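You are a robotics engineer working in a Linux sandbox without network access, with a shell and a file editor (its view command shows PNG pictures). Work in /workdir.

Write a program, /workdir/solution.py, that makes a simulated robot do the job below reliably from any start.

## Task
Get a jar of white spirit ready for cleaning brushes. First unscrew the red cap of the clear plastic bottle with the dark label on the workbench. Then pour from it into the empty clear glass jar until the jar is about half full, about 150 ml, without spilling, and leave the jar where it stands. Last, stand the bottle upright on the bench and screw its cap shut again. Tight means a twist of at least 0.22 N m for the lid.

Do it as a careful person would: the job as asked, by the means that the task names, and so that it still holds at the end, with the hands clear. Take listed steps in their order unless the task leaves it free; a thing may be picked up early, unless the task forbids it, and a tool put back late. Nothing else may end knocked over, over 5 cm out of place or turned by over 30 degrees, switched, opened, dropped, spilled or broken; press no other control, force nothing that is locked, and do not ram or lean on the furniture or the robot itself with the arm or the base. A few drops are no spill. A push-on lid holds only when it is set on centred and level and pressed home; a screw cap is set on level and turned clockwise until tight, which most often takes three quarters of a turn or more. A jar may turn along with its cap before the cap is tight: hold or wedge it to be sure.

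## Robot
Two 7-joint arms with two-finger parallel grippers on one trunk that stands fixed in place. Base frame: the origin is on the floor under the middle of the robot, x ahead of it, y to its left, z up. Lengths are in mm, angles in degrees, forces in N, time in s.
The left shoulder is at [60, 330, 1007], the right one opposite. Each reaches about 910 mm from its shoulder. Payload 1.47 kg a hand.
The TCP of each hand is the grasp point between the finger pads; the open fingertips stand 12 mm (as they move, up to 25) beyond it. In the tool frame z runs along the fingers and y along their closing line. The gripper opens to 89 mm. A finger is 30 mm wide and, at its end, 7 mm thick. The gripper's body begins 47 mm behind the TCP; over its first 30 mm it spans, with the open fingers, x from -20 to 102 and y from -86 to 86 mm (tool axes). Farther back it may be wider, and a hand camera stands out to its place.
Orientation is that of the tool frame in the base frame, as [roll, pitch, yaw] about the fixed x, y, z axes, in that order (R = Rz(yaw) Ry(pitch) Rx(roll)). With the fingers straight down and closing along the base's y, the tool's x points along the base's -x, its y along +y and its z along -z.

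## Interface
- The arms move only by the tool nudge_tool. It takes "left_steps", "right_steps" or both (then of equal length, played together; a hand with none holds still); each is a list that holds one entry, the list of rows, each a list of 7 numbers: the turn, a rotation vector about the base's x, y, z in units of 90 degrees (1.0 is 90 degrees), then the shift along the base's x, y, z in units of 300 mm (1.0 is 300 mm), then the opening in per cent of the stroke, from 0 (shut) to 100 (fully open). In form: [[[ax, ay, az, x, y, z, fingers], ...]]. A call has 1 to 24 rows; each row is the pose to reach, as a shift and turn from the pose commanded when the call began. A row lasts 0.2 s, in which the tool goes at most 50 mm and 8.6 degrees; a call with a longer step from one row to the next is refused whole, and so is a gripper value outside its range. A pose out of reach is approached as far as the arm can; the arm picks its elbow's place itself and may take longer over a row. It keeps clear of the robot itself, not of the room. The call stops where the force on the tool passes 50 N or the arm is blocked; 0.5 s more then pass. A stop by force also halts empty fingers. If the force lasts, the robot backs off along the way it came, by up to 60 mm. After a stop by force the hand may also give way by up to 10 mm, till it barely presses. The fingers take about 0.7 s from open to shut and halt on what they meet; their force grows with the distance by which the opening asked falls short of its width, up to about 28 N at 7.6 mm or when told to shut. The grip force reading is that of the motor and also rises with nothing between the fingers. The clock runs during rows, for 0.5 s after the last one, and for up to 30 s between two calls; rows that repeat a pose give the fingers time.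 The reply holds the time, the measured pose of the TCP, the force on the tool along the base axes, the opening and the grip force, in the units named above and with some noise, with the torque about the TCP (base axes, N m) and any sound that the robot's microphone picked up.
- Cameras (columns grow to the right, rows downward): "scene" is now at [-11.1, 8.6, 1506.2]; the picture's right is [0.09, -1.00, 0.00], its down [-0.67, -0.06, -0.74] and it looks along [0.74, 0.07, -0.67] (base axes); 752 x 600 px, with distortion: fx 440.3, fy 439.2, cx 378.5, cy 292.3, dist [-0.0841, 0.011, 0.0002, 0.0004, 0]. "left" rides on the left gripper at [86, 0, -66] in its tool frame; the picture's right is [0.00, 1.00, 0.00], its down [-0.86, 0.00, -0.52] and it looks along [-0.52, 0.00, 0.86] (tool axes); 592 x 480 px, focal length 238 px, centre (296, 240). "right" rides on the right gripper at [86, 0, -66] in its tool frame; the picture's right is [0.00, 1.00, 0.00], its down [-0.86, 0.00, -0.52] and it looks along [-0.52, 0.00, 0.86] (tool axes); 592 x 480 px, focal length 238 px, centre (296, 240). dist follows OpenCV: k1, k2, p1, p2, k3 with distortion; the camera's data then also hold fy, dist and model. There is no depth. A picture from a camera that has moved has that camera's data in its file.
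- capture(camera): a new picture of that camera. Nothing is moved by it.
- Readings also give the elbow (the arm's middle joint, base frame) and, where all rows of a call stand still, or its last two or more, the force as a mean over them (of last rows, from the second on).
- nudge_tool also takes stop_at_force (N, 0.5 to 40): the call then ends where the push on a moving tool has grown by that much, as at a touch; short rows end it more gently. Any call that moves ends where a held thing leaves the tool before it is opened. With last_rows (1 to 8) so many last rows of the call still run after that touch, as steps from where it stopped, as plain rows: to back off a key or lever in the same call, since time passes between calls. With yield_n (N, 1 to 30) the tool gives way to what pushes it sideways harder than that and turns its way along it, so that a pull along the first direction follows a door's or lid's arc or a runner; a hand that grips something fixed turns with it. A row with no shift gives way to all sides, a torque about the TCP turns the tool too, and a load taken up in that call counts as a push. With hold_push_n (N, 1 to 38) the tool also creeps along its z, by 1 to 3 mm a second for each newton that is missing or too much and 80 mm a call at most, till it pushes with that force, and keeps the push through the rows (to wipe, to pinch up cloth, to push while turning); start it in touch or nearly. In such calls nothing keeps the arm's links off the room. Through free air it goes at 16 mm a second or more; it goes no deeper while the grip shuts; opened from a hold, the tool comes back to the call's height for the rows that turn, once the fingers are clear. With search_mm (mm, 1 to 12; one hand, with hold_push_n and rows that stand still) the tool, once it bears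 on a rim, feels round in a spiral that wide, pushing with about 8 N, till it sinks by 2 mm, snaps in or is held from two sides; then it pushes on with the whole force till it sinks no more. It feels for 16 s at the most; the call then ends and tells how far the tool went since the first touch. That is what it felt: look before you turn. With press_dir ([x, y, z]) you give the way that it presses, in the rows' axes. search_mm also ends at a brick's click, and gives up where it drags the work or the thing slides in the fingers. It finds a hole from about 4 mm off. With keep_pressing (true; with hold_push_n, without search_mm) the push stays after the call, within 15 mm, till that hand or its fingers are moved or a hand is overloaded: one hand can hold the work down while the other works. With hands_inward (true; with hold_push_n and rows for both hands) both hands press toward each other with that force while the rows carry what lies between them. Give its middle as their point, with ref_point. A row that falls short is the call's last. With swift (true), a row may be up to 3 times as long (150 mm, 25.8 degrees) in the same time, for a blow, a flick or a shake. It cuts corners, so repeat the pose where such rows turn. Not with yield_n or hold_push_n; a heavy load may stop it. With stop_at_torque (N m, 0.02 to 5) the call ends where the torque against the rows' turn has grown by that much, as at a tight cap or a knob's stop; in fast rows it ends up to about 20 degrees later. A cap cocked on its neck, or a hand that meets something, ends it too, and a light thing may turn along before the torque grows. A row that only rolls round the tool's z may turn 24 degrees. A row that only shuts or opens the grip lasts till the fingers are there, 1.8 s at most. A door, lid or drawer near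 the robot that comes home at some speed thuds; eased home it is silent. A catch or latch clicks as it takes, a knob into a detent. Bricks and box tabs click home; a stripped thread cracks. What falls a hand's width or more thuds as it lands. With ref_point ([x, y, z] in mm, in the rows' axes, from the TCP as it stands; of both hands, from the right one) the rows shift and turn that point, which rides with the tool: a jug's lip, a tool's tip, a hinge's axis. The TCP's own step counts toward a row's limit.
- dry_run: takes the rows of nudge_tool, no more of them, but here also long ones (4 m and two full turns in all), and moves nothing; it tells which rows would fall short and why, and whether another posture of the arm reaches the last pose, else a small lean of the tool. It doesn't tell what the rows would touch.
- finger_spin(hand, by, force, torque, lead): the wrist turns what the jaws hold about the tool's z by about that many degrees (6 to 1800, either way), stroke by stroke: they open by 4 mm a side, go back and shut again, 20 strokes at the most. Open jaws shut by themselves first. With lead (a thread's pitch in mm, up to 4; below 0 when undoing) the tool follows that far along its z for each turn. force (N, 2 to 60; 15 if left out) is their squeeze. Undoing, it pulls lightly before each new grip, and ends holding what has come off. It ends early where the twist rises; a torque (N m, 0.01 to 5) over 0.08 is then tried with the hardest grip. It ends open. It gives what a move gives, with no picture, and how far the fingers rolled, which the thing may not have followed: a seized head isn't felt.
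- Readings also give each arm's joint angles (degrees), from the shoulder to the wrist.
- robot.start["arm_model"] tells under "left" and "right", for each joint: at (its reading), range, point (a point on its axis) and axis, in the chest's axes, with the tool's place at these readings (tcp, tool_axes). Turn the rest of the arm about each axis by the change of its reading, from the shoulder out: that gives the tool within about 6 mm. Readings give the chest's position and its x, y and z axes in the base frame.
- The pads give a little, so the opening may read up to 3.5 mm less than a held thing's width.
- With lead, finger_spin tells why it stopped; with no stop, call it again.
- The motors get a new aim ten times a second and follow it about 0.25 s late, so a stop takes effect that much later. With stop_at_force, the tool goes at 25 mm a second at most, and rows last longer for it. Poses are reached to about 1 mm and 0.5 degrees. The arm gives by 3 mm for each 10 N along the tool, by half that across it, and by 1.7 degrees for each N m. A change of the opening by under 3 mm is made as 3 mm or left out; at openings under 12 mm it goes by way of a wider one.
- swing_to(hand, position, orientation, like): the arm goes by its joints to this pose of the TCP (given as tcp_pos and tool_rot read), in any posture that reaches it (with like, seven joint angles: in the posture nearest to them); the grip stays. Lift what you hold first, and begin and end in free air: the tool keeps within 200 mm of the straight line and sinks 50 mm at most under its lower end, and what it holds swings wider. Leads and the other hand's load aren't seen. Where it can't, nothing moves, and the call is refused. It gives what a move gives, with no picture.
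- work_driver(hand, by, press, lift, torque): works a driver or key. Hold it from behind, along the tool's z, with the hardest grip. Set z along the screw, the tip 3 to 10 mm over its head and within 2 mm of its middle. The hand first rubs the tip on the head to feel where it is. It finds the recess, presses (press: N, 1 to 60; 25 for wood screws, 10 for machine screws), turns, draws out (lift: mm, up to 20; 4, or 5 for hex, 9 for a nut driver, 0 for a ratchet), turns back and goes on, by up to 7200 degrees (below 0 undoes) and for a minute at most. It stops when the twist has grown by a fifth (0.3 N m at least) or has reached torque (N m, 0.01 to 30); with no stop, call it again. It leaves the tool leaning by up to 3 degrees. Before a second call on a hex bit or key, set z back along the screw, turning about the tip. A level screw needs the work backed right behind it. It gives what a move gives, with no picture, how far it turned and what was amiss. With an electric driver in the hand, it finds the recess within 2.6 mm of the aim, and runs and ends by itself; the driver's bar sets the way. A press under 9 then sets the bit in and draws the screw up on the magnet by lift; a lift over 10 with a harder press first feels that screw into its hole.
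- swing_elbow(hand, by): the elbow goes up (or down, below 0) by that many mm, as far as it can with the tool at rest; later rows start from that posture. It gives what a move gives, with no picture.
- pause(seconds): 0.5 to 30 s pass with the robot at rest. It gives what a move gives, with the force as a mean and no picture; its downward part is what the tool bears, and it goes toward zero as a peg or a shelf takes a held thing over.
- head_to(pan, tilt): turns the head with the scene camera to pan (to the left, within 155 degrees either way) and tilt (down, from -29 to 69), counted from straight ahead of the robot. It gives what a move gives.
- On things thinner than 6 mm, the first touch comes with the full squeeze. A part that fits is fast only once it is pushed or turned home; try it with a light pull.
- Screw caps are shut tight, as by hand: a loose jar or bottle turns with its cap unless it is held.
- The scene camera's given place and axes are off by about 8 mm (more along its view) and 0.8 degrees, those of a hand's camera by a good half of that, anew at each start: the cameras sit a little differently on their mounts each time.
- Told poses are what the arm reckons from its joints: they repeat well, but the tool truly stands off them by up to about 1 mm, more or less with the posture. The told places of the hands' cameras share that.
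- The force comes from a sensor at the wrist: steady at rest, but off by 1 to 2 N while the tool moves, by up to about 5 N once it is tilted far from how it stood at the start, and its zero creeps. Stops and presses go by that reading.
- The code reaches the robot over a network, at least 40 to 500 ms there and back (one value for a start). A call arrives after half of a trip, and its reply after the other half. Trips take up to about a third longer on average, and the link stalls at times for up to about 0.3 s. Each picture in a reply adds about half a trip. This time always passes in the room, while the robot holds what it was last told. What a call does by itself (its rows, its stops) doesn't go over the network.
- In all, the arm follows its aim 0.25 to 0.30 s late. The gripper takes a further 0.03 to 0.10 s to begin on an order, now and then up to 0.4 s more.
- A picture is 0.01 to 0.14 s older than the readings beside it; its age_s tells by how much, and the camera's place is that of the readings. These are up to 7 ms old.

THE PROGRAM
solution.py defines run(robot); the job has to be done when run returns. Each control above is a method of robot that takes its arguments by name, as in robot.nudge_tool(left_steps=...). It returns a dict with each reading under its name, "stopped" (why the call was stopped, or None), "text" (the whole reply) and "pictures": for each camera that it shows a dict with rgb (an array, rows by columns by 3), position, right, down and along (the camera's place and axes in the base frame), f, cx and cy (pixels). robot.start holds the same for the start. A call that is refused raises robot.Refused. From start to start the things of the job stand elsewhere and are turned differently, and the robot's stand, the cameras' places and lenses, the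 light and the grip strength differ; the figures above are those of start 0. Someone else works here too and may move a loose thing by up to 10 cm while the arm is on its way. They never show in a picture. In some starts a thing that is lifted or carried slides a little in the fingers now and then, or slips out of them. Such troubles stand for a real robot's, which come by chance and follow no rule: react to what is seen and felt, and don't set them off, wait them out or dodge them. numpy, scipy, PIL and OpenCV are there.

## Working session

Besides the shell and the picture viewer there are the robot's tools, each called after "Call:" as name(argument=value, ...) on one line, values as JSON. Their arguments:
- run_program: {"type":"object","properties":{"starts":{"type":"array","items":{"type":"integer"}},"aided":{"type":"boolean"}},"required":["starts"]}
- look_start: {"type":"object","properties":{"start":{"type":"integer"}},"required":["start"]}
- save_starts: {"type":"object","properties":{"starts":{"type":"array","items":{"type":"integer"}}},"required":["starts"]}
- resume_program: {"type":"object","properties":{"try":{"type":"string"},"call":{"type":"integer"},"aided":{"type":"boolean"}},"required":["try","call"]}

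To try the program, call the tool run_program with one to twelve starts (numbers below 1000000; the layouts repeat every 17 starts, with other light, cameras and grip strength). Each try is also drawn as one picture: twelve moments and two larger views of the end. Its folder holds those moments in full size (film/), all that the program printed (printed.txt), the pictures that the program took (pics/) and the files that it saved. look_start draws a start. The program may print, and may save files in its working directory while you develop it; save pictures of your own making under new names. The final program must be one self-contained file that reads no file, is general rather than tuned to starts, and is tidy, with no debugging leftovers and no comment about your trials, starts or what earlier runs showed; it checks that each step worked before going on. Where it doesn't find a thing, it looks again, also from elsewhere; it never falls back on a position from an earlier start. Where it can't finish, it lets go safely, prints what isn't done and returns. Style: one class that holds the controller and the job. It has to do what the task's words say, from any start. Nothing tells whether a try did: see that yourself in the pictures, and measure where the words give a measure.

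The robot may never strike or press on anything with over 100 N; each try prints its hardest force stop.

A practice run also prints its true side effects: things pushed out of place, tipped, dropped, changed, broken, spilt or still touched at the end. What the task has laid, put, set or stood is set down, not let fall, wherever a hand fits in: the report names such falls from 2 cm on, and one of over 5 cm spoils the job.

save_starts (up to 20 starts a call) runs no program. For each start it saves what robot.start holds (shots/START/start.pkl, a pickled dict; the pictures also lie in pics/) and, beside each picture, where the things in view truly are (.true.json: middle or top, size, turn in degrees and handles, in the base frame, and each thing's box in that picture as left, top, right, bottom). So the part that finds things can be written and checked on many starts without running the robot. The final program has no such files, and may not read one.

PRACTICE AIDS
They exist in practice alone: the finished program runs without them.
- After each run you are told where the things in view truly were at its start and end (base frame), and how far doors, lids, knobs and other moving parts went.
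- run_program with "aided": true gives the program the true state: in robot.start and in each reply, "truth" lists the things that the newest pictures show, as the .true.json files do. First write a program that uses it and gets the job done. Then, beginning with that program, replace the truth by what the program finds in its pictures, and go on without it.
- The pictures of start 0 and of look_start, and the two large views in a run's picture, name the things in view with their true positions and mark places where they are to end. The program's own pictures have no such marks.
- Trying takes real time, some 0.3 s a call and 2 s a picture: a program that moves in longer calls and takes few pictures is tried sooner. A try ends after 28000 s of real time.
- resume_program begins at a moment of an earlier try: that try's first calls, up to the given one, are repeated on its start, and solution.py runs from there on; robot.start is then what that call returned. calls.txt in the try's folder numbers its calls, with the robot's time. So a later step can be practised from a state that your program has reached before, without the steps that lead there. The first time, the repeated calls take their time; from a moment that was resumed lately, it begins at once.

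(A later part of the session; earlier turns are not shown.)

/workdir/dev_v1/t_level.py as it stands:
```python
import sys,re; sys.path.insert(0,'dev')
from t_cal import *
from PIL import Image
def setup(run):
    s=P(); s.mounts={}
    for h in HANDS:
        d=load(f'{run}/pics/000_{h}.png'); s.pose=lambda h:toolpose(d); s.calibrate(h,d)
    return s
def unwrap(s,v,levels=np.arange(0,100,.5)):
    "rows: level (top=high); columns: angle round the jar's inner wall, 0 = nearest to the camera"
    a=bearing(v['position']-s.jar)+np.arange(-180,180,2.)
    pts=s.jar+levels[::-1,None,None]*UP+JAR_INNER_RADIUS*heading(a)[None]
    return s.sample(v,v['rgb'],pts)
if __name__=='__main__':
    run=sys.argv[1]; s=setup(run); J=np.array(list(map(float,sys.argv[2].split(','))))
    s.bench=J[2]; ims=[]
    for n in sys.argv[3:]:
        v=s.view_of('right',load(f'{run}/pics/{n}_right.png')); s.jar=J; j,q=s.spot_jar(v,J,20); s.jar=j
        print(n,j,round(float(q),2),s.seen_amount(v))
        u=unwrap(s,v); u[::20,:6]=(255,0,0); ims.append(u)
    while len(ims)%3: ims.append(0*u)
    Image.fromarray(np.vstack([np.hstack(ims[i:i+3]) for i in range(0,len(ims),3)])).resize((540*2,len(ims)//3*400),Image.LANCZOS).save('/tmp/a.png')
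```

```bash
cd /workdir && cat dev/p_see.py
```

```text
    # ------------------------------------------------------------------ cameras

    def view_of(self, camera, picture):
        """A picture with its camera's place and axes, corrected for the way it sits on its mount."""
        axes = np.array([picture["right"], picture["down"], picture["along"]], float)
        shift, twist = self.mounts.get(camera, (np.zeros(3), np.eye(3)))
        return dict(picture, camera=camera, position=picture["position"] + shift @ axes, axes=twist @ axes)

    def look(self, camera):
        return self.view_of(camera, self.call("capture", camera=camera)["pictures"][camera])

    @staticmethod
    def project(view, points):
        local = (points - view["position"]) @ view["axes"].T
        flat = local[..., :2] / np.maximum(local[..., 2:], 1.0)
        if view.get("dist") is not None:
            square = np.minimum((flat ** 2).sum(-1, keepdims=True), 3.0)
            flat = flat * (1 + view["dist"][0] * square + view["dist"][1] * square ** 2)
        return flat * [view["f"], view.get("fy", view["f"])] + [view["cx"] - 0.5, view["cy"] - 0.5]

    def sample(self, view, image, points):
        """The image's values at a two-dimensional array of points; zero outside the picture."""
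        pixels = self.project(view, points).astype(np.float32)
        return cv2.remap(image, pixels[..., 0], pixels[..., 1], cv2.INTER_LINEAR)

    def calibrate(self, hand, picture):
        """Find how a hand's camera sits on its mount from the outline of the open fingers."""
        told = self.view_of(None, picture)
        tcp, tool = self.pose(hand)
        points, ahead = [], []
        for side in (1, -1):
            for first, last, count in FINGER_EDGES:
                piece = np.linspace(first, last, count) * [1, side, 1]
                points.append(piece)
                ahead.append(piece + 0.01 * side * (piece[-1] - piece[0]))
        points, ahead = (tcp + np.vstack(p) @ tool.T for p in (points, ahead))
        along = self.project(told, ahead) - self.project(told, points)
        outward = along[:, ::-1] * [-1, 1] / np.linalg.norm(along, axis=1, keepdims=True)
        red = cv2.GaussianBlur(picture["rgb"][..., 0].astype(np.float32), (0, 0), 0.7)

        def value(pixels):
            return map_coordinates(red, [pixels[..., 1], pixels[..., 0]], order=1, mode="nearest")

        def outline(mount):
            twist = Rotation.from_rotvec(mount[3:], degrees=True).as_matrix()
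            return self.project(dict(told, axes=twist @ told["axes"]), points - mount[:3] @ told["axes"])

        steps = np.arange(-18, 18.1, 1.5)
        shifts = np.stack(np.meshgrid(steps, steps, steps), -1).reshape(-1, 3)
        pixels = self.project(told, points - (shifts @ told["axes"])[:, None])
        outer, inner = value(pixels + 2.5 * outward), value(pixels - 2.5 * outward)
        mount = np.r_[shifts[((outer - inner) / (outer + inner + 20)).mean(1).argmax()], 0, 0, 0]
        offsets = np.arange(-4, 4.01, 0.25)
        for _ in range(2):
            pixels = outline(mount)
            profile = value(pixels[:, None] + offsets[:, None] * outward[:, None])
            slope = np.maximum(np.gradient(profile, axis=1), 0) ** 2 + 1e-6
            edge = pixels + (slope @ offsets / slope.sum(1))[:, None] * outward
            clear = profile[:, -1] > 1.5 * profile[:, 0] + 25
            fit = least_squares(lambda m: np.r_[((outline(m) - edge) * outward).sum(1)[clear], 2 * m[3:]],
                                mount, loss="soft_l1", f_scale=0.5)
            mount = fit.x
        if clear.mean() > 0.7 and np.median(np.abs(fit.fun)) < 0.6:
            self.mounts[hand] = mount[:3], Rotation.from_rotvec(mount[3:], degrees=True).as_matrix()

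    # ------------------------------------------------------------------ finding the bottle

    @staticmethod
    def redness(view):
        """How strongly red each pixel is; zero away from pure reds."""
        red, green, blue = cv2.split(cv2.GaussianBlur(view["rgb"].astype(np.float32), (0, 0), 0.6))
        pure = (red > 1.9 * green + 10) & (green < 2.4 * blue + 12)
        return np.maximum(red - 1.3 * green, 0) * cv2.dilate(pure.astype(np.uint8), np.ones((5, 5), np.uint8))

    @staticmethod
    def woodiness(view):
        red, green, blue = cv2.split(cv2.medianBlur(view["rgb"], 3).astype(np.float32))
        wood = (red > 70) & (green > 0.6 * red) & (green < 1.05 * red) & (blue < 0.55 * red)
        return wood.astype(np.float32)

    @staticmethod
    def extents(pixels):
        """How far a set of pixels reaches in each of 16 directions."""
        return (pixels @ circle(16)[:, :2].T).max(0)

    def red_patches(self, view):
        """The extents of all red patches, each with its edge where the red has faded by half."""
        red, around = self.redness(view), np.ones((5, 5), np.uint8)
        mask = (red > np.maximum(0.5 * cv2.dilate(red, around), 10)).astype(np.uint8)
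        count, labels = cv2.connectedComponents(cv2.dilate(mask, around))
        pixels, labels = np.argwhere(mask)[:, ::-1], labels[mask > 0]
        return [self.extents(pixels[labels == label]) + 0.9 for label in range(1, count) if (labels == label).sum() >= 40]

    def fit_outline(self, sightings, outline, guess, slack, axes=None):
        """Place a round red thing so that it fits the patches in (view, extents) sightings.

        The guess of its foot may be off by slack along each of the axes, the first of which is the
        thing's own; without them it stands upright. Gives the foot and the misfit.
        """
        axes = facing(0, 0) if axes is None else axes
        rim = circle(32)[:, :2] @ axes[:, 1:].T
        shape = np.vstack([height * axes[:, 0] + radius * rim for height, radius in outline])
        compass = circle(16)[:, :2]

        def misfits(x):
            parts = []
            for (view, patch), (bloat, *aim) in zip(sightings, x[3:].reshape(-1, 3)):
                loose = (5.0 if view["camera"] == "scene" else 1.5) * (len(sightings) > 1)
                pixels = np.clip(self.project(view, guess + axes @ x[:3] + shape), -0.9, view["rgb"].shape[1::-1])
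                parts.append(self.extents(pixels) + 0.5 * bloat + loose * compass @ aim - patch)
            return np.concatenate(parts)

        x = np.zeros(3 + 3 * len(sightings))
        for loss in ("linear", "soft_l1"):
            x = least_squares(lambda x: np.r_[misfits(x), x[:3] / slack, x[3:]], x, loss=loss, f_scale=0.7).x
        size = np.mean([patch[0] + patch[8] for _, patch in sightings])
        return guess + axes @ x[:3], np.sqrt(np.mean(misfits(x) ** 2)) / (0.5 + 0.015 * size)

    def spot_red(self, view, outline, guess, slack, axes=None):
        """The foot of a round red thing within twice the slack of a guess, and its sighting; or two Nones."""
        best, least = (None, None), 1.5
        for patch in self.red_patches(view):
            foot, misfit = self.fit_outline([(view, patch)], outline, guess, np.array(slack), axes)
            if misfit < least and np.linalg.norm(foot - guess) < 2 * max(slack):
                best, least = (foot, (view, patch)), misfit
        return best

    def shows_label(self, view, foot):
        """Whether something other than bare bench stands where the bottle's label would be."""
        points = foot + np.linspace(50, 120, 15)[None, :, None] * UP
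        return self.sample(view, self.woodiness(view), points).mean() < 0.4

    def search_bottle(self, views):
        """The foot of a capped bottle that at least two of the views agree on, or None."""
        found = []
        for view in views:
            for patch in self.red_patches(view):
                ray = np.r_[((patch[0] - patch[8]) / 2 - view["cx"]) / view["f"],
                            ((patch[4] - patch[12]) / 2 - view["cy"]) / view["f"], 1] @ view["axes"]
                cap = view["position"] + ray * view["f"] * CAP_WIDTH / (patch[:8] + patch[8:]).min()
                foot, misfit = self.fit_outline([(view, patch)], CAPPED_OUTLINE, cap - 232 * UP, 300)
                if misfit < 1.5 and self.shows_label(view, foot):
                    found.append((view, patch, foot, misfit))
        best, best_score = None, 1.0
        for _, _, foot, _ in found:
            near = {id(v): (v, p) for v, p, f, _ in sorted(found, key=lambda s: -s[3])
                    if np.linalg.norm(f - foot) < 0.2 * np.linalg.norm(f - v["position"])}
            foot, misfit = self.fit_outline(list(near.values()), CAPPED_OUTLINE, foot, 300)
            if misfit < 1.5 and len(near) - misfit / 2 > best_score and span(foot) < 1100:
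                best, best_score = foot, len(near) - misfit / 2
        return best

    # ------------------------------------------------------------------ finding the jar and the bench

    def level_grid(self, middle, half_x, half_y, step, height):
        x, y = np.meshgrid(np.arange(-half_x, half_x + 0.1, step), np.arange(-half_y, half_y + 0.1, step))
        return np.stack([x + middle[0], y + middle[1], np.full_like(x, self.bench + height)], -1)

    def rim_scores(self, view, grid):
        """How clearly a thin dark ring of the rim's size shows on bare bench round each grid point."""
        step = grid[0, 1, 0] - grid[0, 0, 0]
        grey = view["rgb"][..., :2].mean(-1, dtype=np.float32)
        light = cv2.GaussianBlur(np.log(self.sample(view, grey, grid) + 10), (0, 0), 1.5 / step)
        wood = self.sample(view, self.woodiness(view), grid)

        def at(image, offset):
            shift = np.array([[1, 0, -offset[0] / step], [0, 1, -offset[1] / step]])
            return cv2.warpAffine(image, shift, image.shape[::-1])

        lines = []
        for way in circle(24):
            inner, outer = (RIM_RADIUS - 7) * way, (RIM_RADIUS + 7) * way
            dip = np.minimum(at(light, inner), at(light, outer)) - at(light, RIM_RADIUS * way)
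            lines.append(np.tanh(np.maximum(dip, 0) / 0.15) * at(wood, inner) * at(wood, outer))
        return np.mean(lines, axis=0)

    def spot_jar(self, view, near, reach):
        """The jar's foot within reach of a point and how clearly it shows, from one view."""
        grid = self.level_grid(near, reach + 42, reach + 42, 1.0, RIM_HEIGHT)
        scores = cv2.GaussianBlur(self.rim_scores(view, grid), (0, 0), 1.0)[42:-42, 42:-42]
        return grid[42:-42, 42:-42].reshape(-1, 3)[scores.argmax()] - RIM_HEIGHT * UP, scores.max()

    def track_jar(self, view, slack):
        """Where this view shows the jar, or None. Follows the jar if it has moved by more than slack."""
        foot, score = self.spot_jar(view, self.jar, 130)
        moved = span(foot - self.jar)
        if score < (0.25 if moved < 15 else 0.33):
            return None
        if moved > slack:
            self.jar = foot
        return foot

    def aim_scene_camera(self, view, reach):
        """Turn the head's camera on its mount so that it sees the jar where a hand's camera does."""
        foot, score = self.spot_jar(view, self.jar, reach)
        if score > 0.3:
            seen, true = (view["axes"] @ (p + RIM_HEIGHT * UP - view["position"]) for p in (foot, self.jar))
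            twist = Rotation.align_vectors([seen], [true])[0].as_matrix()
            self.mounts["scene"] = np.zeros(3), twist @ self.mounts.get("scene", (0, np.eye(3)))[1]
        return score > 0.3

    def search_jar(self, views):
        """The jar's foot anywhere within the arms' reach, or None."""
        grid = self.level_grid((720, 0), 380, 760, 2.0, RIM_HEIGHT)
        votes = np.zeros(grid.shape[:2], np.float32)
        for view in views:
            width = 45 if view["camera"] == "scene" else 11
            votes += cv2.dilate(np.maximum(self.rim_scores(view, grid) - 0.1, 0), np.ones((width, width), np.uint8))
        near = grid.reshape(-1, 3)[cv2.blur(votes, (9, 9)).argmax()]
        foot, score = max((self.spot_jar(view, near, 25) for view in views if view["camera"] != "scene"),
                          key=lambda spot: spot[1])
        return foot if score > 0.33 else None

    def seen_amount(self, view, foot):
        """The millilitres in the jar, from the dark near edge of the liquid's surface, or None."""
        light = np.log(cv2.GaussianBlur(view["rgb"][..., 0].astype(np.float32), (0, 0), 0.6) + 10)
        levels = np.arange(JAR_FLOOR + 5, 82, 0.5)
        arc = JAR_INNER_RADIUS * heading(bearing(view["position"] - foot) + np.arange(-40, 41, 5))
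        below, above = (self.sample(view, light, foot + arc + (levels[:, None, None] + gap) * UP) for gap in (-2, 2))
        contrast = np.clip(below - above, -0.1, 0.12).mean(1)
        if contrast.max() < 0.055:
            return None
        edge = np.maximum(contrast - 0.6 * contrast.max(), 0) * (np.abs(levels - levels[contrast.argmax()]) < 5)
        return (np.average(levels, weights=edge) - JAR_FLOOR) * np.pi * JAR_INNER_RADIUS ** 2 / 1000

    def map_bench(self, views):
        """Work out how far each point lies from the bench's edge and from other things on it."""
        grid = self.level_grid((700, -50), 350, 550, 5.0, 0)
        wood = np.max([cv2.blur(self.sample(view, self.woodiness(view), grid), (5, 5)) for view in views], axis=0)
        bare = (wood > 0.5) | (span(grid - self.bottle) < 45) | (span(grid - self.jar) < 45)
        room = 5.0 * cv2.distanceTransform(np.pad(bare, 1).astype(np.uint8), cv2.DIST_L2, 5)[1:-1, 1:-1]
        self.spots, self.room = grid[::2, ::2].reshape(-1, 3), room[::2, ::2].ravel()
```

```bash
cd /workdir && cat dev/p_job.py
```

```text
    # ------------------------------------------------------------------ getting hold of the bottle

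    def survey(self, views):
        """Find the bottle, the jar and the bare bench, looking from more places while one is missing."""
        for lookout in [None] + LOOKOUTS:
            if lookout:
                self.swing("right", *lookout[0])
                self.call("head_to", pan=lookout[1][0], tilt=lookout[1][1])
            views = views + [self.look("right"), self.look("scene")]
            bottle = self.search_bottle(views)
            if bottle is not None:
                self.bottle, self.bench = bottle, bottle[2]
                self.jar = self.search_jar(views)
                if self.jar is not None:
                    if "scene" not in self.mounts:
                        self.aim_scene_camera(next(view for view in views if view["camera"] == "scene"), 70)
                    return self.map_bench(views)
        raise RuntimeError("the bottle and the jar were not both found")

    def look_around(self):
        """Set the cameras right, bring the arms into their working postures and survey the bench."""
        pictures = self.state["pictures"]
        for hand in HANDS:
            self.calibrate(hand, pictures[hand])
        views = [self.view_of(camera, picture) for camera, picture in pictures.items()]
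        for hand in HANDS:
            position, tool = self.aims[hand]
            self.move(hand, (np.array([position[0], READY[hand][0][1], 1230]), tool))
        for hand in HANDS:
            self.swing(hand, *READY[hand])
            if hand not in self.mounts:
                self.calibrate(hand, self.call("capture", camera=hand)["pictures"][hand])
        self.survey(views)

    def check_bottle(self, hand, height_slack=0.3):
        """Look for the capped bottle near where it stood. Gives the sighting and how far it has moved."""
        view = self.look(hand)
        self.track_jar(view, 25)
        foot, sighting = self.spot_red(view, CAPPED_OUTLINE, self.bottle, (height_slack, 100, 100))
        if foot is None:
            raise RuntimeError("the bottle is not where it was")
        moved, self.bottle, self.bench = span(foot - self.bottle), foot, foot[2]
        return sighting, moved

    def workroom(self, feet):
        """For places of the bottle: the margin by which both hands can work there, and the left's azimuth."""
        left, right = (span(feet - self.shoulders[hand]) for hand in HANDS)
        beside_jar = self.jar + 250 * heading(bearing(self.jar - self.shoulders["left"]) + 100)
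        pouring_room = passing_distance(self.jar, beside_jar, feet) - 170
        reach = np.min([left - 690, 838 - left, right - 400, 622 - right, pouring_room], axis=0)
        swerves = np.array([0, -6, 6, -12, 12])
        azimuths = bearing(feet - self.shoulders["left"])[:, None] + swerves
        lane = passing_distance(feet[:, None], feet[:, None] - 420 * heading(azimuths), self.jar) - 150
        best = (np.minimum(lane, 25) - 0.1 * np.abs(swerves)).argmax(1)
        each = np.arange(len(feet))
        return np.minimum(reach, lane[each, best]), azimuths[each, best]

    def choose_station(self):
        """The nearest bare place where both hands can work on the bottle."""
        margins = np.minimum(self.workroom(self.spots)[0], self.room - 50)
        if margins.max() < 0:
            raise RuntimeError("there is no free place on the bench that both hands reach")
        best = (span(self.spots - self.bottle) - 100 * np.minimum(margins, 22)).argmin()
        return np.r_[self.spots[best, :2], self.bench]

    def way_round_jar(self, hand, reach, station):
        """A point by which the bottle can be carried low over bare bench to the station."""
        corners = self.spots[(self.room > 50) & (span(self.spots - self.shoulders[hand]) < reach)]
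        gaps = np.minimum(*(passing_distance(end, corners, self.jar) for end in (self.bottle, station)))
        lengths = span(corners - self.bottle) + span(corners - station) + 0.05 * span(corners - station)
        wanted = min(BOTTLE_RADIUS + JAR_RADIUS + 45, span(self.bottle - self.jar) - 1)
        return np.r_[corners[(lengths + 100 * np.maximum(wanted - gaps, 0)).argmin(), :2], self.bench]

    def fetch_bottle(self):
        """Carry the bottle by its cap, just over the bench, to where both hands can work on it."""
        hand = "right" if span(self.bottle - self.shoulders["right"]) < 885 else "left"
        reach = max(span(self.bottle - self.shoulders[hand]) + 15, 700 if hand == "right" else 850)
        pitch = np.interp(reach, (700, 850, 900), (55, 35, 20))

        def at(foot, back=0.0, lift=0.0):
            tool = facing(bearing(foot - self.shoulders[hand]), pitch)
            return foot + (CAP_GRIP + lift) * UP - back * tool[:, 2], tool

        self.openings[hand] = 100.0
        self.travel(hand, at(self.bottle, back=130), 290)
        if self.check_bottle(hand, 8)[1] > 25:
            return
        self.move(hand, at(self.bottle, back=55))
        if self.check_bottle(hand, 3)[1] > 12:
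            return self.move(hand, self.shifted(hand, 70 * UP))
        self.move(hand, at(self.bottle), speed=100)
        self.grip(hand, 0.0)
        if not self.holds(hand, CAP_WIDTH):
            raise RuntimeError("the fingers missed the cap")
        self.track_jar(self.look("scene"), 25)
        station = self.choose_station()
        corner = self.way_round_jar(hand, reach, station)
        self.lifted = True
        self.move(hand, at(self.bottle, lift=18), speed=60)
        self.move(hand, at(corner, lift=18), at(station, lift=18), speed=130, turning=20)
        self.set_down(hand, 18)
        self.bottle, self.lifted = station, False
        self.grip(hand, 100.0)
        self.move(hand, at(station, back=50, lift=50))
        if hand == "left":
            self.swing(hand, *READY[hand])

    def over_bottle(self, height):
        """The right hand's pose straight above its grip on the cap."""
        return self.bottle + (CAP_GRIP + height) * UP, facing(bearing(self.bottle - self.shoulders["right"]), 90)

    def at_body(self, back=0.0, lift=0.0):
        """The left hand's pose level with its grip on the bottle's body."""
        tool = facing(self.azimuth, 0)
        return self.bottle + (BOTTLE_HEIGHT + lift) * UP - back * tool[:, 2] - tool @ self.mouth, tool

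    def sight_jar(self):
        """Take a close look at the jar with the right camera, and aim the head's camera by it."""
        for _ in range(3):
            line = self.jar - self.shoulders["right"]
            position = self.jar + 300 * UP - max(220, span(line) - 735) * heading(bearing(line))
            self.travel("right", (position, facing(bearing(line), 45)), 300)
            seen = self.track_jar(self.look("right"), 0) is not None
            self.travel("right", self.over_bottle(70), 300)
            if not seen:
                raise RuntimeError("the jar is not where it was")
            if self.aim_scene_camera(self.look("scene"), 35):
                return

    def grip_body(self):
        """Take the capped bottle's body with the left hand, unless it turns out to stand elsewhere."""
        self.travel("right", self.over_bottle(70), 310)
        if self.check_bottle("right", 3)[1] > 30:
            return
        self.sight_jar()
        from_above, moved = self.check_bottle("right", 3)
        margins, azimuths = self.workroom(self.bottle[None])
        if moved > 30 or margins[0] < 0:
            return
        self.azimuth = azimuths[0]
        self.move("left", self.at_body(back=150, lift=130), self.at_body(back=110))
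        from_beside, moved = self.check_bottle("left", 5)
        if moved < 15:
            self.bottle = self.fit_outline([from_above, from_beside], CAPPED_OUTLINE, self.bottle, 50)[0]
            self.bench = self.jar[2] = self.bottle[2]
            self.move("left", self.at_body(back=55), speed=150)
            if self.check_bottle("right")[1] < 8:
                self.move("left", self.at_body(), speed=90)
                self.empty_force = self.load()
                self.grip("left", 0.0)
                if not self.holds("left", 2 * BOTTLE_RADIUS):
                    raise RuntimeError("the fingers missed the bottle")
                return
        self.withdraw("left")

    def take_bottle(self):
        """Get the bottle into the left hand at a place where the right hand reaches its cap from above."""
        for _ in range(8):
            try:
                if self.workroom(self.bottle[None])[0][0] < 0:
                    self.fetch_bottle()
                else:
                    self.grip_body()
            except RuntimeError as trouble:
                print(f"Looking again, as {trouble}.")
                for hand in HANDS[::-1]:
                    self.withdraw(hand)
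                self.survey([])
            if self.holds("left", 2 * BOTTLE_RADIUS):
                return
        raise RuntimeError("the bottle could not be taken")

    def withdraw(self, hand):
        """Set down what the hand carries, let go, back out and return to the waiting pose."""
        if self.lifted and self.openings[hand] == 0 and self.state[f"{hand}_grip_width"] > 20:
            self.set_down(hand, 0)
            self.lifted = False
        self.grip(hand, max(self.openings[hand], 100.0 if hand == "left" else CAP_OPENING))
        position, tool = self.aims[hand]
        if position[2] < self.bench + 275:
            self.move(hand, (position - 70 * tool[:, 2], tool), speed=150)
        if hand == "right":
            self.roll_wrist(hand, POSTURES[hand][6])
        self.openings[hand] = 100.0
        self.travel(hand, (np.array(READY[hand][0], float), facing(*READY[hand][1:])), 310)

    # ------------------------------------------------------------------ the cap

    def cap_offset(self, view):
        """Where the held cap sits in the right tool's frame."""
        position, tool = self.pose("right")
        axes = tool[:, ::-1] * [-1, 1, 1]
        foot, _ = self.spot_red(view, CAP_OUTLINE, position - CAP_GRIP * axes[:, 0], (8, 1, 8), axes)
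        return None if foot is None else (foot + CAP_GRIP * axes[:, 0] - position) @ tool

    def grip_cap(self):
        """Come down on the cap with the right hand, centred by its own camera, and shut the fingers."""
        self.openings["right"] = CAP_OPENING
        self.move("right", self.over_bottle(35))
        self.check_bottle("right")
        self.move("right", self.over_bottle(25), self.over_bottle(0), speed=80)
        self.grip("right", 0.0)
        if not self.holds("right", CAP_WIDTH):
            raise RuntimeError("the fingers missed the cap")

    def spin_cap(self, by, **options):
        reply = self.call("finger_spin", hand="right", by=by, lead=float(np.sign(by) * THREAD_LEAD), **options)
        self.aims["right"] = self.pose("right")
        if self.state["right_finger_force"] < 5:
            self.openings["right"] = CAP_OPENING
        return reply

    def unscrew(self):
        """Turn the cap off its thread and lift it. Gives the hand's place as the cap came free."""
        for _ in range(3):
            if "come off" in (self.spin_cap(-720, force=40)["stopped"] or ""):
                seated, tool = self.aims["right"]
                if not self.move("right", (seated + 12 * UP, tool), speed=25, stop_at_force=8):
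                    self.move("right", (seated + 45 * UP, tool), speed=100)
                    return seated
                self.move("right", (seated, tool), speed=25)
        raise RuntimeError("the cap does not come off")

    def uncap(self):
        """Take the cap off and note the way back onto the neck."""
        self.grip_cap()
        seated = self.unscrew()
        self.find_neck()
        self.cap_way = seated - self.bottle, self.aims["right"][1], self.state["right_joint angles"][6]
        self.cap_in_hand = self.cap_offset(self.look("right"))

    def seat_cap(self):
        """Set the held cap on the neck, feeling for the way in if it lands on the lip, and let it settle."""
        offset, tool, wrist = self.cap_way
        self.roll_wrist("right", wrist)
        in_hand = self.cap_offset(self.look("right"))
        slide = np.zeros(3) if in_hand is None or self.cap_in_hand is None else in_hand - self.cap_in_hand
        seated = self.bottle + offset - tool @ slide
        self.move("right", (seated + 30 * UP, tool), (seated + 15 * UP, tool), speed=80)
        self.move("right", (seated - 6 * UP, tool), speed=10, stop_at_force=3)
        if self.aims["right"][0][2] > seated[2] + 4:
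            self.move("right", wait=0.6, hold_push_n=8, search_mm=4)
        if self.aims["right"][0][2] > seated[2] + 5:
            self.move("right", self.shifted("right", 30 * UP), speed=60)
            raise RuntimeError("the cap does not go onto the neck")
        self.grip("right", CAP_OPENING)
        self.move("right", (self.bottle + offset, tool), speed=60)

    def recap(self):
        """Put the cap back on the neck, screw it tight and see that it has gone all the way down."""
        self.seat_cap()
        rolled = 0.0
        for _ in range(2):
            reply = self.spin_cap(720, force=30, torque=TIGHT_TORQUE)
            rolled += reply["fingers rolled"]
            if reply["stopped"]:
                break
        self.openings["right"] = CAP_OPENING
        self.move("right", self.shifted("right", 35 * UP), speed=100)
        self.roll_wrist("right", POSTURES["right"][6])
        foot, _ = self.spot_red(self.look("right"), CAPPED_OUTLINE, self.bottle, (8, 2, 2))
        print("    DEV cap", rolled, None if foot is None else foot - self.bottle)
        if "twist" not in (reply["stopped"] or "") or rolled < 250 or foot is None or foot[2] > self.bottle[2] + 5:
            raise RuntimeError("the cap is not screwed home")

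    # ------------------------------------------------------------------ pouring

    @staticmethod
    def spilling_tilt(amount):
        """The tilt at which so many millilitres just reach the bottle's lip."""
        tilts, heights = np.arange(30.0, 100.0), np.arange(2.5, BOTTLE_HEIGHT)
        radii = np.interp(heights, *BOTTLE_INSIDE.T)
        surface = BOTTLE_INSIDE[-1, 1] - (BOTTLE_HEIGHT - heights) / np.tan(np.radians(tilts))[:, None]
        chord = np.clip(surface / radii, -1, 1)
        held = (radii ** 2 * (np.arccos(chord) - chord * np.sqrt(1 - chord ** 2))).sum(1) / 1000
        return np.interp(amount, held[::-1], tilts[::-1])

    def find_mouth(self):
        """See with the left camera how the open bottle sits in the fingers. Tells whether it was seen."""
        position, tool = self.pose("left")
        guess = position + tool @ self.mouth - BOTTLE_HEIGHT * tool[:, 0]
        foot, _ = self.spot_red(self.look("left"), RING_OUTLINE, guess, (15, 3, 15), tool)
        if foot is not None:
            self.mouth = (foot + BOTTLE_HEIGHT * tool[:, 0] - position) @ tool
        return foot is not None

    def find_neck(self):
        """Take the standing bottle's place from where the left camera sees its mouth."""
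        if not (self.find_mouth() or self.find_mouth()):
            print("The bottle's neck is not seen; going by the left hand's grip on it.")
        position, tool = self.pose("left")
        self.bottle = position + tool @ self.mouth - BOTTLE_HEIGHT * UP

    @property
    def tilt(self):
        return np.degrees(np.arccos(np.clip(self.aims["left"][1][2, 0], -1, 1)))

    def pour_pose(self, tilt):
        """The left hand's pose with the bottle rolled to its right by tilt and the lip on its way to the jar."""
        azimuth, slant = self.pour_way
        roll, onward = turn(heading(azimuth), tilt), heading(azimuth - 90)
        tool = roll @ facing(azimuth - slant, 0)
        rise, short = (np.interp(tilt, LIP_PATH[:, 0], LIP_PATH[:, column]) for column in (1, 2))
        lip = self.jar + (JAR_HEIGHT + rise) * UP - short * onward
        return lip - tool @ self.mouth - LIP_RADIUS * roll @ onward, tool

    def plan_pour(self):
        """Choose a way of pouring that the left arm can follow to the end."""
        line = self.jar - self.shoulders["left"]
        square = bearing(line) + np.degrees(np.arcsin(135 / span(line)))
        for swerve, slant in ((0, 22), (-15, 22), (15, 30), (0, 10), (-30, 15), (25, 35)):
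            self.pour_way = square + swerve, slant
            if self.reaches("left", *map(self.pour_pose, (0, 20, 40, 60, 75, 90, 100))):
                return
        raise RuntimeError("the jar is out of the left hand's reach")

    def tilt_to(self, tilt, turning=25.0, wait=0.0):
        tilts = np.linspace(self.tilt, tilt, 2 + int(abs(tilt - self.tilt) / 4.9))[1:]
        self.move("left", *map(self.pour_pose, tilts), speed=150, turning=turning, wait=wait)

    def lift_bottle(self):
        """Take the open bottle out from under the cap and lift it clear of the jar."""
        self.lifted = True
        self.move("left", self.at_body(lift=15), speed=60)
        self.move("left", self.at_body(back=110, lift=15), self.at_body(back=150, lift=JAR_HEIGHT + 40), speed=130)
        self.contents = (self.load() - self.empty_force - BOTTLE_NEWTONS) / NEWTONS_PER_ML

    def watch_jar(self):
        """A camera that sees the jar, and the jar's foot as that camera sees it."""
        foot = self.track_jar(self.look("scene"), 5)
        if foot is not None:
            return "scene", foot
        self.turn_to_jar()
        foot = self.track_jar(self.look("right"), 20)
        if foot is None:
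            raise RuntimeError("the jar is not seen")
        return "right", foot

    def turn_to_jar(self):
        """Roll the waiting right hand so that its camera looks past the fingers at the jar."""
        position, tool = self.aims["right"]
        way = bearing(tool[:, 0]) - bearing(self.jar - position) + 130
        self.roll_wrist("right", (self.state["right_joint angles"][6] + way + 170) % 360 - 170)

    def fill(self, camera, foot, onset):
        """Tilt on in small steps while watching the level, and tilt back as it comes to the mark."""
        rest = onset - 9
        self.tilt_to(rest, turning=15)
        before, first_load = self.amount, self.load()
        self.tilt_to(onset - 1, turning=10)
        history = [(self.state["time"], self.amount)]
        wait, step = 0.0, 1.5
        while self.tilt < 112 and len(history) < 70:
            self.tilt_to(self.tilt + step)
            weighed = before + (first_load + self.state["left_contact_force"][2]) / NEWTONS_PER_ML
            seen = self.seen_amount(self.look(camera), foot)
            self.amount = max(self.amount, weighed - 60 if seen is None else seen)
            history.append((self.state["time"], self.amount))
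            then, earlier = history[max(len(history) - 3, 0)]
            flow, cycle = (self.amount - earlier) / (history[-1][0] - then), history[-1][0] - history[-2][0]
            wait = (TARGET_ML - self.amount) / max(flow, 0.1) - 0.6 * cycle
            if wait < cycle:
                break
            wanted = np.clip((TARGET_ML - self.amount) / 4, 7, 14)
            step = np.clip(0.45 * cycle * (2 - flow / wanted * 1.3), 0, 1.5) if flow < 1.3 * wanted else 0.0
        last = self.tilt
        self.tilt_to(rest, wait=float(np.clip(wait, 0, 2.5)))
        weighed = before + (first_load - self.load()) / NEWTONS_PER_ML
        seen = self.seen_amount(self.look(camera), foot)
        print("    DEV weighed", round(weighed), "seen", seen)
        self.amount = weighed if seen is None else (seen + weighed) / 2
        return last

    def pour(self):
        """Bring the bottle to the jar and pour until the jar holds the amount."""
        onset = self.spilling_tilt(self.contents - self.amount)
        for _ in range(4):
            if self.tilt > 1:
                self.tilt_to(0)
            planned = self.jar
            self.plan_pour()
            self.move("left", self.pour_pose(0), speed=200, turning=25)
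            self.find_mouth()
            self.tilt_to(min(onset - 20, 55))
            self.find_mouth()
            camera, foot = self.watch_jar()
            if span(self.jar - planned) < 30:
                break
        else:
            raise RuntimeError("the jar does not stay in one place")
        for _ in range(3):
            onset = self.fill(camera, foot, onset) - 2
            if self.amount > TARGET_ML - TOLERANCE_ML:
                return
        raise RuntimeError(f"only about {self.amount:.0f} ml came out of the bottle")

    def stand_bottle(self):
        """Stand the open bottle under the cap, let it settle, and hold it again."""
        if self.tilt > 1:
            self.tilt_to(0)
        margins, azimuths = self.workroom(self.bottle[None])
        if margins[0] < -15:
            self.bottle = self.choose_station()
            self.azimuth = self.workroom(self.bottle[None])[1][0]
            self.move("right", (self.over_bottle(53)[0], self.aims["right"][1]), speed=120)
        self.move("left", self.at_body(back=150, lift=JAR_HEIGHT + 45), speed=200, turning=25)
        self.find_mouth()
        self.move("left", self.at_body(back=110, lift=18), self.at_body(lift=18), speed=130)
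        self.set_down("left", 18)
        self.lifted = False
        self.grip("left", 100.0)
        self.find_neck()
        self.mouth = MOUTH_IN_HAND
        self.move("left", self.at_body(), speed=60)
        self.grip("left", 0.0)
        if not self.holds("left", 2 * BOTTLE_RADIUS):
            raise RuntimeError("the bottle is not between the fingers")
        self.find_neck()

    # ------------------------------------------------------------------ the job

    def attempt(self, what, step):
        try:
            step()
        except (RuntimeError, self.robot.Refused) as trouble:
            print(f"Not done: {what}, as {trouble}.")
            return False
        return True

    def work(self):
        if (self.attempt("finding the things", self.look_around) and self.attempt("taking the bottle", self.take_bottle)
                and self.attempt("unscrewing the cap", self.uncap)):
            if self.attempt("lifting the bottle", self.lift_bottle):
                self.attempt("pouring", self.pour)
            if self.attempt("standing the bottle", self.stand_bottle):
                self.attempt("closing the bottle", self.recap)
        for hand in HANDS[::-1]:
            self.attempt(f"clearing the {hand} hand", lambda: self.withdraw(hand))
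        print(f"The jar holds about {self.amount:.0f} ml.")


def run(robot):
    warnings.filterwarnings("ignore", message="Gimbal lock")
    WhiteSpiritJob(robot).work()
```

```bash
cd /workdir && cat dev/p_log.py dev/build.sh; cat dev/t_level4.py
```

```text
# ---- development logging (not part of the final program)
import time as _time, pickle as _pickle
np.set_printoptions(precision=1, suppress=True, linewidth=250)
class Logged(WhiteSpiritJob):
    n = 0
    def call(self, name, **kw):
        t0 = _time.time(); before = self.state.get("time", 0); self.n += 1
        try: r = super().call(name, **kw)
        except Exception as e:
            self.n -= 1; print("REFUSED", name, e); raise
        hand = kw.get("hand") or next((h for h in HANDS if f"{h}_steps" in kw), "left" if name == "pause" else None)
        s = self.state; line = f"#{self.n} [{_time.time()-t0:.0f}s] t={s['time']} {name} {hand or kw.get('camera','')}"
        if name == "dry_run": line += " " + r["text"][-300:].replace("\n", " | ")
        elif hand:
            line += f" p={s[hand+'_tcp_pos']} F={r.get(hand+'_mean force') or s[hand+'_contact_force']} w={s['left_grip_width']}/{s['right_grip_width']} q={np.round(s[hand+'_joint angles']).astype(int).tolist()}"
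            extra = {k: v for k, v in r.items() if not k.startswith(("left_", "right_", "chest", "head", "stopped")) and k not in ("text", "pictures", "truth", "time") and "joints allow" not in k}
            if r["stopped"]: line += " STOP: " + r["stopped"].split("; the commanded")[0]
            if extra: line += f" {extra}"
        if r.get("truth") and name == "capture":
            line += " TRUE " + " ".join(f"{t['name'][-6:].strip()}={[int(v) for v in t['centre']]}/{t.get('tilt')}" for t in r["truth"] if t['name'][-3:] in ('tle', 'jar', 'lid'))
        print(line, flush=True); return r
def _trace(name, show):
    def f(self, *a, **k):
        r = getattr(WhiteSpiritJob, name)(self, *a, **k); print("   ", name, show(self, r), flush=True); return r
    setattr(Logged, name, f)
_trace("survey", lambda s, r: (s.bottle, s.jar, list(s.mounts)))
_trace("check_bottle", lambda s, r: (s.bottle, round(float(r[1]), 1)))
_trace("grip_body", lambda s, r: (s.bottle, s.azimuth))
_trace("track_jar", lambda s, r: (r, s.jar))
_trace("aim_scene_camera", lambda s, r: bool(r))
_trace("find_neck", lambda s, r: s.bottle)
_trace("lift_bottle", lambda s, r: (round(s.contents), round(float(s.spilling_tilt(s.contents)), 1)))
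_trace("find_mouth", lambda s, r: (bool(r), s.mouth))
_trace("plan_pour", lambda s, r: s.pour_way)
for _n in ("choose_station", "way_round_jar", "cap_offset", "watch_jar"): _trace(_n, lambda s, r: r)
_trace("seen_amount", lambda s, r: (r if r is None else round(float(r), 1), "tilt", round(float(s.tilt), 1)))
_trace("fill", lambda s, r: (round(float(s.amount), 1), r))
_fill = Logged.fill
def _fill2(self, *a):
    self.turn_to_jar(); self.look("right"); r = _fill(self, *a); self.look("right"); self.look("scene"); return r
Logged.fill = _fill2
def run(robot):
    warnings.filterwarnings("ignore", message="Gimbal lock")
    print("real start", _time.strftime("%H:%M:%S")); job = Logged(robot)
    exec(DEV_MAIN)
    print("real end", _time.strftime("%H:%M:%S"), " " * 1500)
#!/bin/bash
# usage: build.sh final | build.sh 'python statements using job'
cd /workdir; cat dev/p_head.py dev/p_move.py dev/p_see.py dev/p_job.py > dev/final.py
if [ "$1" = final ]; then cp dev/final.py solution.py; else cat dev/final.py dev/p_log.py > solution.py; printf 'DEV_MAIN = """\n%s\n"""\n' "${1:-job.work()}" >> solution.py; fi
python3 -m py_compile solution.py
import sys,re; sys.path.insert(0,'dev')
from t_level import *
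ims=[];cr=[]
for st in map(int,sys.argv[2:]):
    run=f'runs/{sys.argv[1]}_start{st}'; s=setup(run); txt=open(run+'/printed.txt').read()
    J=np.array(eval(re.search(r'jar=(\[[^]]*\])',txt).group(1)),float); J[2]=780; s.bench=780; s.jar=J
    sc=sorted(glob.glob(run+'/pics/*scene.png')); 
    last=sc[-1]; n=int(last[-13:-10]); rt=[f for f in sorted(glob.glob(run+'/pics/*right.png')) if int(f[-13:-10])<n][-1]
    for f,cam in ((last,'scene'),(rt,'right')):
        d=load(f); v=s.view_of(cam,d); j,q=s.spot_jar(v,J,60); s.jar=j; print(st,cam,j,round(float(q),2),s.seen_amount(v,j))
        u=unwrap(s,v); u[::20,:6]=(255,0,0); ims.append(u)
        c=s.project(v,j+50*UP).astype(int); pad=np.pad(d['rgb'],((60,60),(60,60),(0,0))); c=np.clip(c,0,[d['rgb'].shape[1],d['rgb'].shape[0]]); cr.append(cv2.resize(pad[c[1]+10:c[1]+110,c[0]+15:c[0]+105],(180,200),interpolation=cv2.INTER_CUBIC))
T=[np.hstack([a,b]) for a,b in zip(cr,ims)]
while len(T)%4: T.append(0*T[0])
M=np.vstack([np.hstack(T[i:i+4]) for i in range(0,len(T),4)]); Image.fromarray(M).resize((int(M.shape[1]*1.3),int(M.shape[0]*1.3)),Image.LANCZOS).save('/tmp/a.png')
```

```bash
cd /workdir && for s in 0 2 4 7; do echo "=== $s"; grep -n -E "seen_amount|DEV|fill|lift_bottle|watch_jar|nudge_tool left|pause" runs/010_start$s/printed.txt | awk '/watch_jar/{f=1} f{print} /fill \(/{n++}' | sed -E 's/ w=.*//; s/p=\[[^]]*\]//' | head -70; done
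```

```text
=== 0
87:    watch_jar ('scene', array([649.,   0., 780.]))
90:#56 [14s] t=125.3 nudge_tool left  F=[2.5, 1.3, -3.3]
91:#57 [35s] t=126.6 pause left  F=[2.78, 1.05, -3.22]
92:#58 [52s] t=128.5 nudge_tool left  F=[2.9, 1.2, -3.5]
93:#59 [34s] t=129.5 nudge_tool left  F=[2.7, 1.2, -3.4]
95:    seen_amount (None, 'tilt', 85.7)
96:#61 [49s] t=131.0 nudge_tool left  F=[2.8, 1.5, -3.5]
98:    seen_amount (None, 'tilt', 86.6)
99:#63 [49s] t=132.5 nudge_tool left  F=[2.8, 1.5, -3.6]
101:    seen_amount (None, 'tilt', 88.0)
102:#65 [41s] t=134.0 nudge_tool left  F=[2.8, 1.1, -3.2]
104:    seen_amount (35.8, 'tilt', 89.3)
105:#67 [46s] t=135.6 nudge_tool left  F=[2.5, 0.9, -3.4]
107:    seen_amount (73.5, 'tilt', 89.9)
108:#69 [46s] t=137.2 nudge_tool left  F=[2.74, 1.1, -3.08]
110:    seen_amount (93.3, 'tilt', 89.9)
111:#71 [40s] t=138.7 nudge_tool left  F=[2.8, 1.4, -3.0]
113:    seen_amount (108.1, 'tilt', 90.2)
114:#73 [30s] t=140.2 nudge_tool left  F=[2.7, 1.1, -2.7]
116:    seen_amount (124.4, 'tilt', 90.7)
117:#75 [21s] t=141.8 nudge_tool left  F=[2.67, 1.28, -2.61]
119:    seen_amount (139.1, 'tilt', 90.7)
120:#77 [42s] t=144.1 nudge_tool left  F=[3.2, 1.0, -2.5]
121:#78 [11s] t=145.3 pause left  F=[2.63, 1.09, -2.15]
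123:    seen_amount (148.0, 'tilt', 76.2)
124:    DEV weighed 140 seen 148.02207460483638
125:    fill (143.9, np.float64(90.65189184893107))
128:#82 [10s] t=150.8 nudge_tool left  F=[2.7, 0.6, -1.1]
129:#83 [7s] t=153.6 nudge_tool left  F=[2.8, 0.9, -0.9]
132:#85 [7s] t=157.2 nudge_tool left  F=[2.7, 0.5, -0.7]
133:#86 [3s] t=158.2 nudge_tool left  F=[2.5, 1.3, -0.6]
134:#87 [4s] t=160.4 nudge_tool left  F=[3.4, 0.3, 1.3]
135:#88 [2s] t=161.8 nudge_tool left  F=[2.8, 0.58, 1.39]
139:#90 [2s] t=163.4 nudge_tool left  F=[2.7, 0.8, 1.4]
140:#91 [3s] t=165.4 nudge_tool left  F=[3.02, 1.03, 1.56]
156:    DEV cap 261.0 [3.9 3.7 1. ]
160:#107 [2s] t=211.6 nudge_tool left  F=[2.5, 0.97, 1.05]
161:#108 [2s] t=213.0 nudge_tool left  F=[2.6, 0.7, 1.2]
162:#109 [8s] t=218.0 nudge_tool left  F=[2.5, 1.3, -0.2]
=== 2
83:    watch_jar ('scene', array([662. , 282. , 781.8]))
86:#54 [9s] t=115.8 nudge_tool left  F=[0.4, -0.3, -4.8]
87:#55 [5s] t=117.0 pause left  F=[0.52, -0.29, -4.84]
88:#56 [29s] t=118.7 nudge_tool left  F=[0.4, -0.4, -4.7]
89:#57 [33s] t=119.6 nudge_tool left  F=[0.5, -0.2, -4.7]
91:    seen_amount (None, 'tilt', 85.4)
92:#59 [38s] t=120.8 nudge_tool left  F=[0.3, -0.4, -4.8]
94:    seen_amount (None, 'tilt', 86.3)
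95:#61 [45s] t=122.0 nudge_tool left  F=[0.0, -0.5, -4.6]
97:    seen_amount (None, 'tilt', 87.3)
98:#63 [39s] t=123.2 nudge_tool left  F=[0.4, -0.3, -4.6]
100:    seen_amount (None, 'tilt', 88.4)
101:#65 [35s] t=124.4 nudge_tool left  F=[0.4, -0.4, -4.2]
103:    seen_amount (None, 'tilt', 89.5)
104:#67 [36s] t=125.6 nudge_tool left  F=[0.6, -0.3, -4.0]
106:    seen_amount (None, 'tilt', 90.1)
107:#69 [36s] t=126.8 nudge_tool left  F=[0.46, -0.25, -3.74]
109:    seen_amount (None, 'tilt', 90.1)
110:#71 [35s] t=127.9 nudge_tool left  F=[0.6, -0.1, -3.8]
112:    seen_amount (None, 'tilt', 90.3)
113:#73 [39s] t=129.1 nudge_tool left  F=[0.4, -0.1, -3.8]
115:    seen_amount (None, 'tilt', 90.8)
116:#75 [33s] t=130.3 nudge_tool left  F=[0.6, -0.2, -3.3]
118:    seen_amount (None, 'tilt', 91.6)
119:#77 [37s] t=132.1 nudge_tool left  F=[0.6, -0.4, -3.3]
120:#78 [10s] t=133.3 pause left  F=[0.67, -0.33, -3.21]
122:    seen_amount (146.7, 'tilt', 75.9)
123:    DEV weighed 213 seen 146.68954937312986
124:    fill (179.9, np.float64(91.60141347775105))
127:#82 [11s] t=138.0 nudge_tool left  F=[1.0, -0.4, -3.7]
128:#83 [9s] t=141.1 nudge_tool left  F=[0.9, -0.6, -3.2]
131:#85 [9s] t=144.5 nudge_tool left  F=[1.0, -0.3, -2.9]
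132:#86 [3s] t=145.6 nudge_tool left  F=[0.7, -0.7, -3.1]
133:#87 [5s] t=147.3 nudge_tool left  F=[1.0, -0.4, -1.1]
134:#88 [3s] t=148.6 nudge_tool left  F=[0.92, -0.48, -1.11]
138:#90 [2s] t=149.9 nudge_tool left  F=[1.0, -0.5, -1.3]
139:#91 [4s] t=151.8 nudge_tool left  F=[0.59, -0.67, -0.88]
154:    DEV cap 259.0 [ 0.3 -2.1 -0.5]
158:#106 [2s] t=189.1 nudge_tool left  F=[0.77, -0.29, -1.03]
159:#107 [2s] t=190.4 nudge_tool left  F=[1.0, -0.4, -0.8]
160:#108 [7s] t=194.8 nudge_tool left  F=[0.5, -0.5, -1.3]
=== 4
86:    watch_jar ('scene', array([655. ,  14. , 779.3]))
89:#55 [12s] t=140.6 nudge_tool left  F=[-0.9, 0.5, -2.5]
90:#56 [6s] t=142.0 pause left  F=[-0.71, 0.57, -2.37]
91:#57 [36s] t=144.2 nudge_tool left  F=[-0.7, 1.3, -2.4]
92:#58 [32s] t=145.4 nudge_tool left  F=[-0.9, 0.8, -2.6]
94:    seen_amount (None, 'tilt', 85.9)
95:#60 [56s] t=147.2 nudge_tool left  F=[-0.8, 0.8, -2.3]
97:    seen_amount (None, 'tilt', 87.0)
98:#62 [55s] t=149.1 nudge_tool left  F=[-0.8, 0.8, -2.4]
100:    seen_amount (None, 'tilt', 88.5)
101:#64 [51s] t=151.0 nudge_tool left  F=[-1.0, 1.0, -1.9]
103:    seen_amount (38.5, 'tilt', 90.0)
104:#66 [54s] t=152.9 nudge_tool left  F=[-1.1, 0.7, -1.8]
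106:    seen_amount (71.5, 'tilt', 90.9)
107:#68 [55s] t=154.8 nudge_tool left  F=[-1.14, 0.7, -1.51]
109:    seen_amount (106.1, 'tilt', 90.9)
110:#70 [66s] t=158.5 nudge_tool left  F=[-1.2, 1.0, -1.4]
111:#71 [20s] t=159.9 pause left  F=[-1.05, 1.1, -1.29]
113:    seen_amount (128.8, 'tilt', 76.4)
114:    DEV weighed 141 seen 128.75388556462713
115:    fill (135.0, np.float64(90.89935381965277))
120:#77 [4s] t=165.4 nudge_tool left  F=[-1.2, 1.2, -1.0]
121:#78 [3s] t=166.9 pause left  F=[-1.31, 0.78, -1.03]
122:#79 [10s] t=168.7 nudge_tool left  F=[-1.3, 1.0, -1.2]
123:#80 [13s] t=169.9 nudge_tool left  F=[-1.3, 1.1, -1.1]
125:    seen_amount (129.1, 'tilt', 89.4)
126:#82 [11s] t=171.8 nudge_tool left  F=[-1.4, 0.9, -1.3]
128:    seen_amount (129.3, 'tilt', 90.5)
129:#84 [8s] t=173.6 nudge_tool left  F=[-1.3, 0.7, -1.3]
131:    seen_amount (122.9, 'tilt', 92.0)
132:#86 [15s] t=175.6 nudge_tool left  F=[-1.1, 1.0, -1.4]
134:    seen_amount (131.0, 'tilt', 93.5)
135:#88 [20s] t=177.6 nudge_tool left  F=[-0.9, 0.7, -1.3]
137:    seen_amount (162.3, 'tilt', 95.0)
138:#90 [23s] t=180.2 nudge_tool left  F=[-1.1, 0.8, -1.2]
139:#91 [9s] t=181.6 pause left  F=[-0.96, 1.19, -1.1]
141:    seen_amount (178.8, 'tilt', 79.9)
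142:    DEV weighed 126 seen 178.84955272206363
143:    fill (152.3, np.float64(94.97935381965279))
146:#95 [13s] t=188.1 nudge_tool left  F=[-0.7, 0.5, -0.7]
147:#96 [8s] t=190.8 nudge_tool left  F=[-0.4, 0.6, -0.7]
150:#98 [10s] t=194.7 nudge_tool left  F=[-0.8, 0.1, -0.5]
151:#99 [5s] t=195.9 nudge_tool left  F=[-0.6, 0.1, -0.4]
152:#100 [6s] t=198.2 nudge_tool left  F=[-0.4, 0.2, 1.3]
153:#101 [4s] t=199.8 nudge_tool left  F=[-0.6, 0.29, 1.55]
157:#103 [3s] t=201.8 nudge_tool left  F=[-0.2, 0.3, 1.7]
158:#104 [5s] t=204.0 nudge_tool left  F=[-0.8, 0.52, 1.74]
177:    DEV cap 260.0 [ 1.2  1.5 -0.3]
181:#121 [3s] t=258.4 nudge_tool left  F=[-0.6, 0.32, 1.31]
182:#122 [2s] t=259.9 nudge_tool left  F=[-0.1, 0.1, 1.8]
183:#123 [7s] t=264.9 nudge_tool left  F=[-0.8, 1.8, 1.4]
=== 7
83:    watch_jar ('scene', array([782. , 324. , 780.8]))
86:#54 [25s] t=122.9 nudge_tool left  F=[0.3, -0.9, -3.1]
87:#55 [35s] t=124.2 pause left  F=[0.31, -0.5, -3.73]
88:#56 [83s] t=126.8 nudge_tool left  F=[0.1, -0.5, -3.3]
89:#57 [33s] t=127.9 nudge_tool left  F=[0.3, -0.1, -3.6]
91:    seen_amount (None, 'tilt', 86.1)
92:#59 [42s] t=129.4 nudge_tool left  F=[0.1, -0.3, -3.4]
94:    seen_amount (None, 'tilt', 87.0)
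95:#61 [42s] t=131.0 nudge_tool left  F=[0.0, -0.5, -3.3]
97:    seen_amount (None, 'tilt', 88.4)
98:#63 [43s] t=132.6 nudge_tool left  F=[-0.2, -0.3, -2.6]
100:    seen_amount (55.3, 'tilt', 89.8)
101:#65 [48s] t=134.1 nudge_tool left  F=[-0.2, -0.5, -2.4]
103:    seen_amount (84.9, 'tilt', 90.1)
104:#67 [37s] t=135.6 nudge_tool left  F=[-0.14, -0.43, -2.31]
106:    seen_amount (106.6, 'tilt', 90.1)
107:#69 [22s] t=137.2 nudge_tool left  F=[-0.16, -0.43, -2.17]
109:    seen_amount (121.3, 'tilt', 90.1)
110:#71 [22s] t=138.7 nudge_tool left  F=[-0.15, -0.44, -2.09]
112:    seen_amount (128.6, 'tilt', 90.1)
113:#73 [27s] t=140.3 nudge_tool left  F=[0.0, -0.4, -2.0]
115:    seen_amount (140.6, 'tilt', 90.6)
116:#75 [38s] t=143.2 nudge_tool left  F=[0.0, -0.2, -2.1]
117:#76 [10s] t=144.5 pause left  F=[0.03, -0.23, -2.08]
119:    seen_amount (153.5, 'tilt', 76.6)
120:    DEV weighed 216 seen 153.45823968768187
121:    fill (184.6, np.float64(90.581937160056))
124:#80 [9s] t=150.0 nudge_tool left  F=[0.4, -0.3, -2.3]
125:#81 [9s] t=153.7 nudge_tool left  F=[0.5, -0.4, -2.1]
128:#83 [8s] t=157.3 nudge_tool left  F=[0.3, -0.6, -2.4]
129:#84 [2s] t=158.3 nudge_tool left  F=[0.1, -0.6, -2.4]
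130:#85 [5s] t=160.4 nudge_tool left  F=[0.3, -0.4, -2.1]
131:#86 [3s] t=161.9 nudge_tool left  F=[0.28, -0.36, -0.56]
135:#88 [2s] t=163.5 nudge_tool left  F=[0.4, -0.6, -0.2]
136:#89 [3s] t=165.2 nudge_tool left  F=[0.21, -0.67, 0.0]
151:    DEV cap 261.0 [ 1.8 -3.5 -0.2]
155:#104 [2s] t=205.6 nudge_tool left  F=[0.26, -0.75, -0.15]
156:#105 [2s] t=207.2 nudge_tool left  F=[0.6, -0.6, -0.5]
157:#106 [7s] t=211.8 nudge_tool left  F=[0.3, -0.3, -0.1]
```

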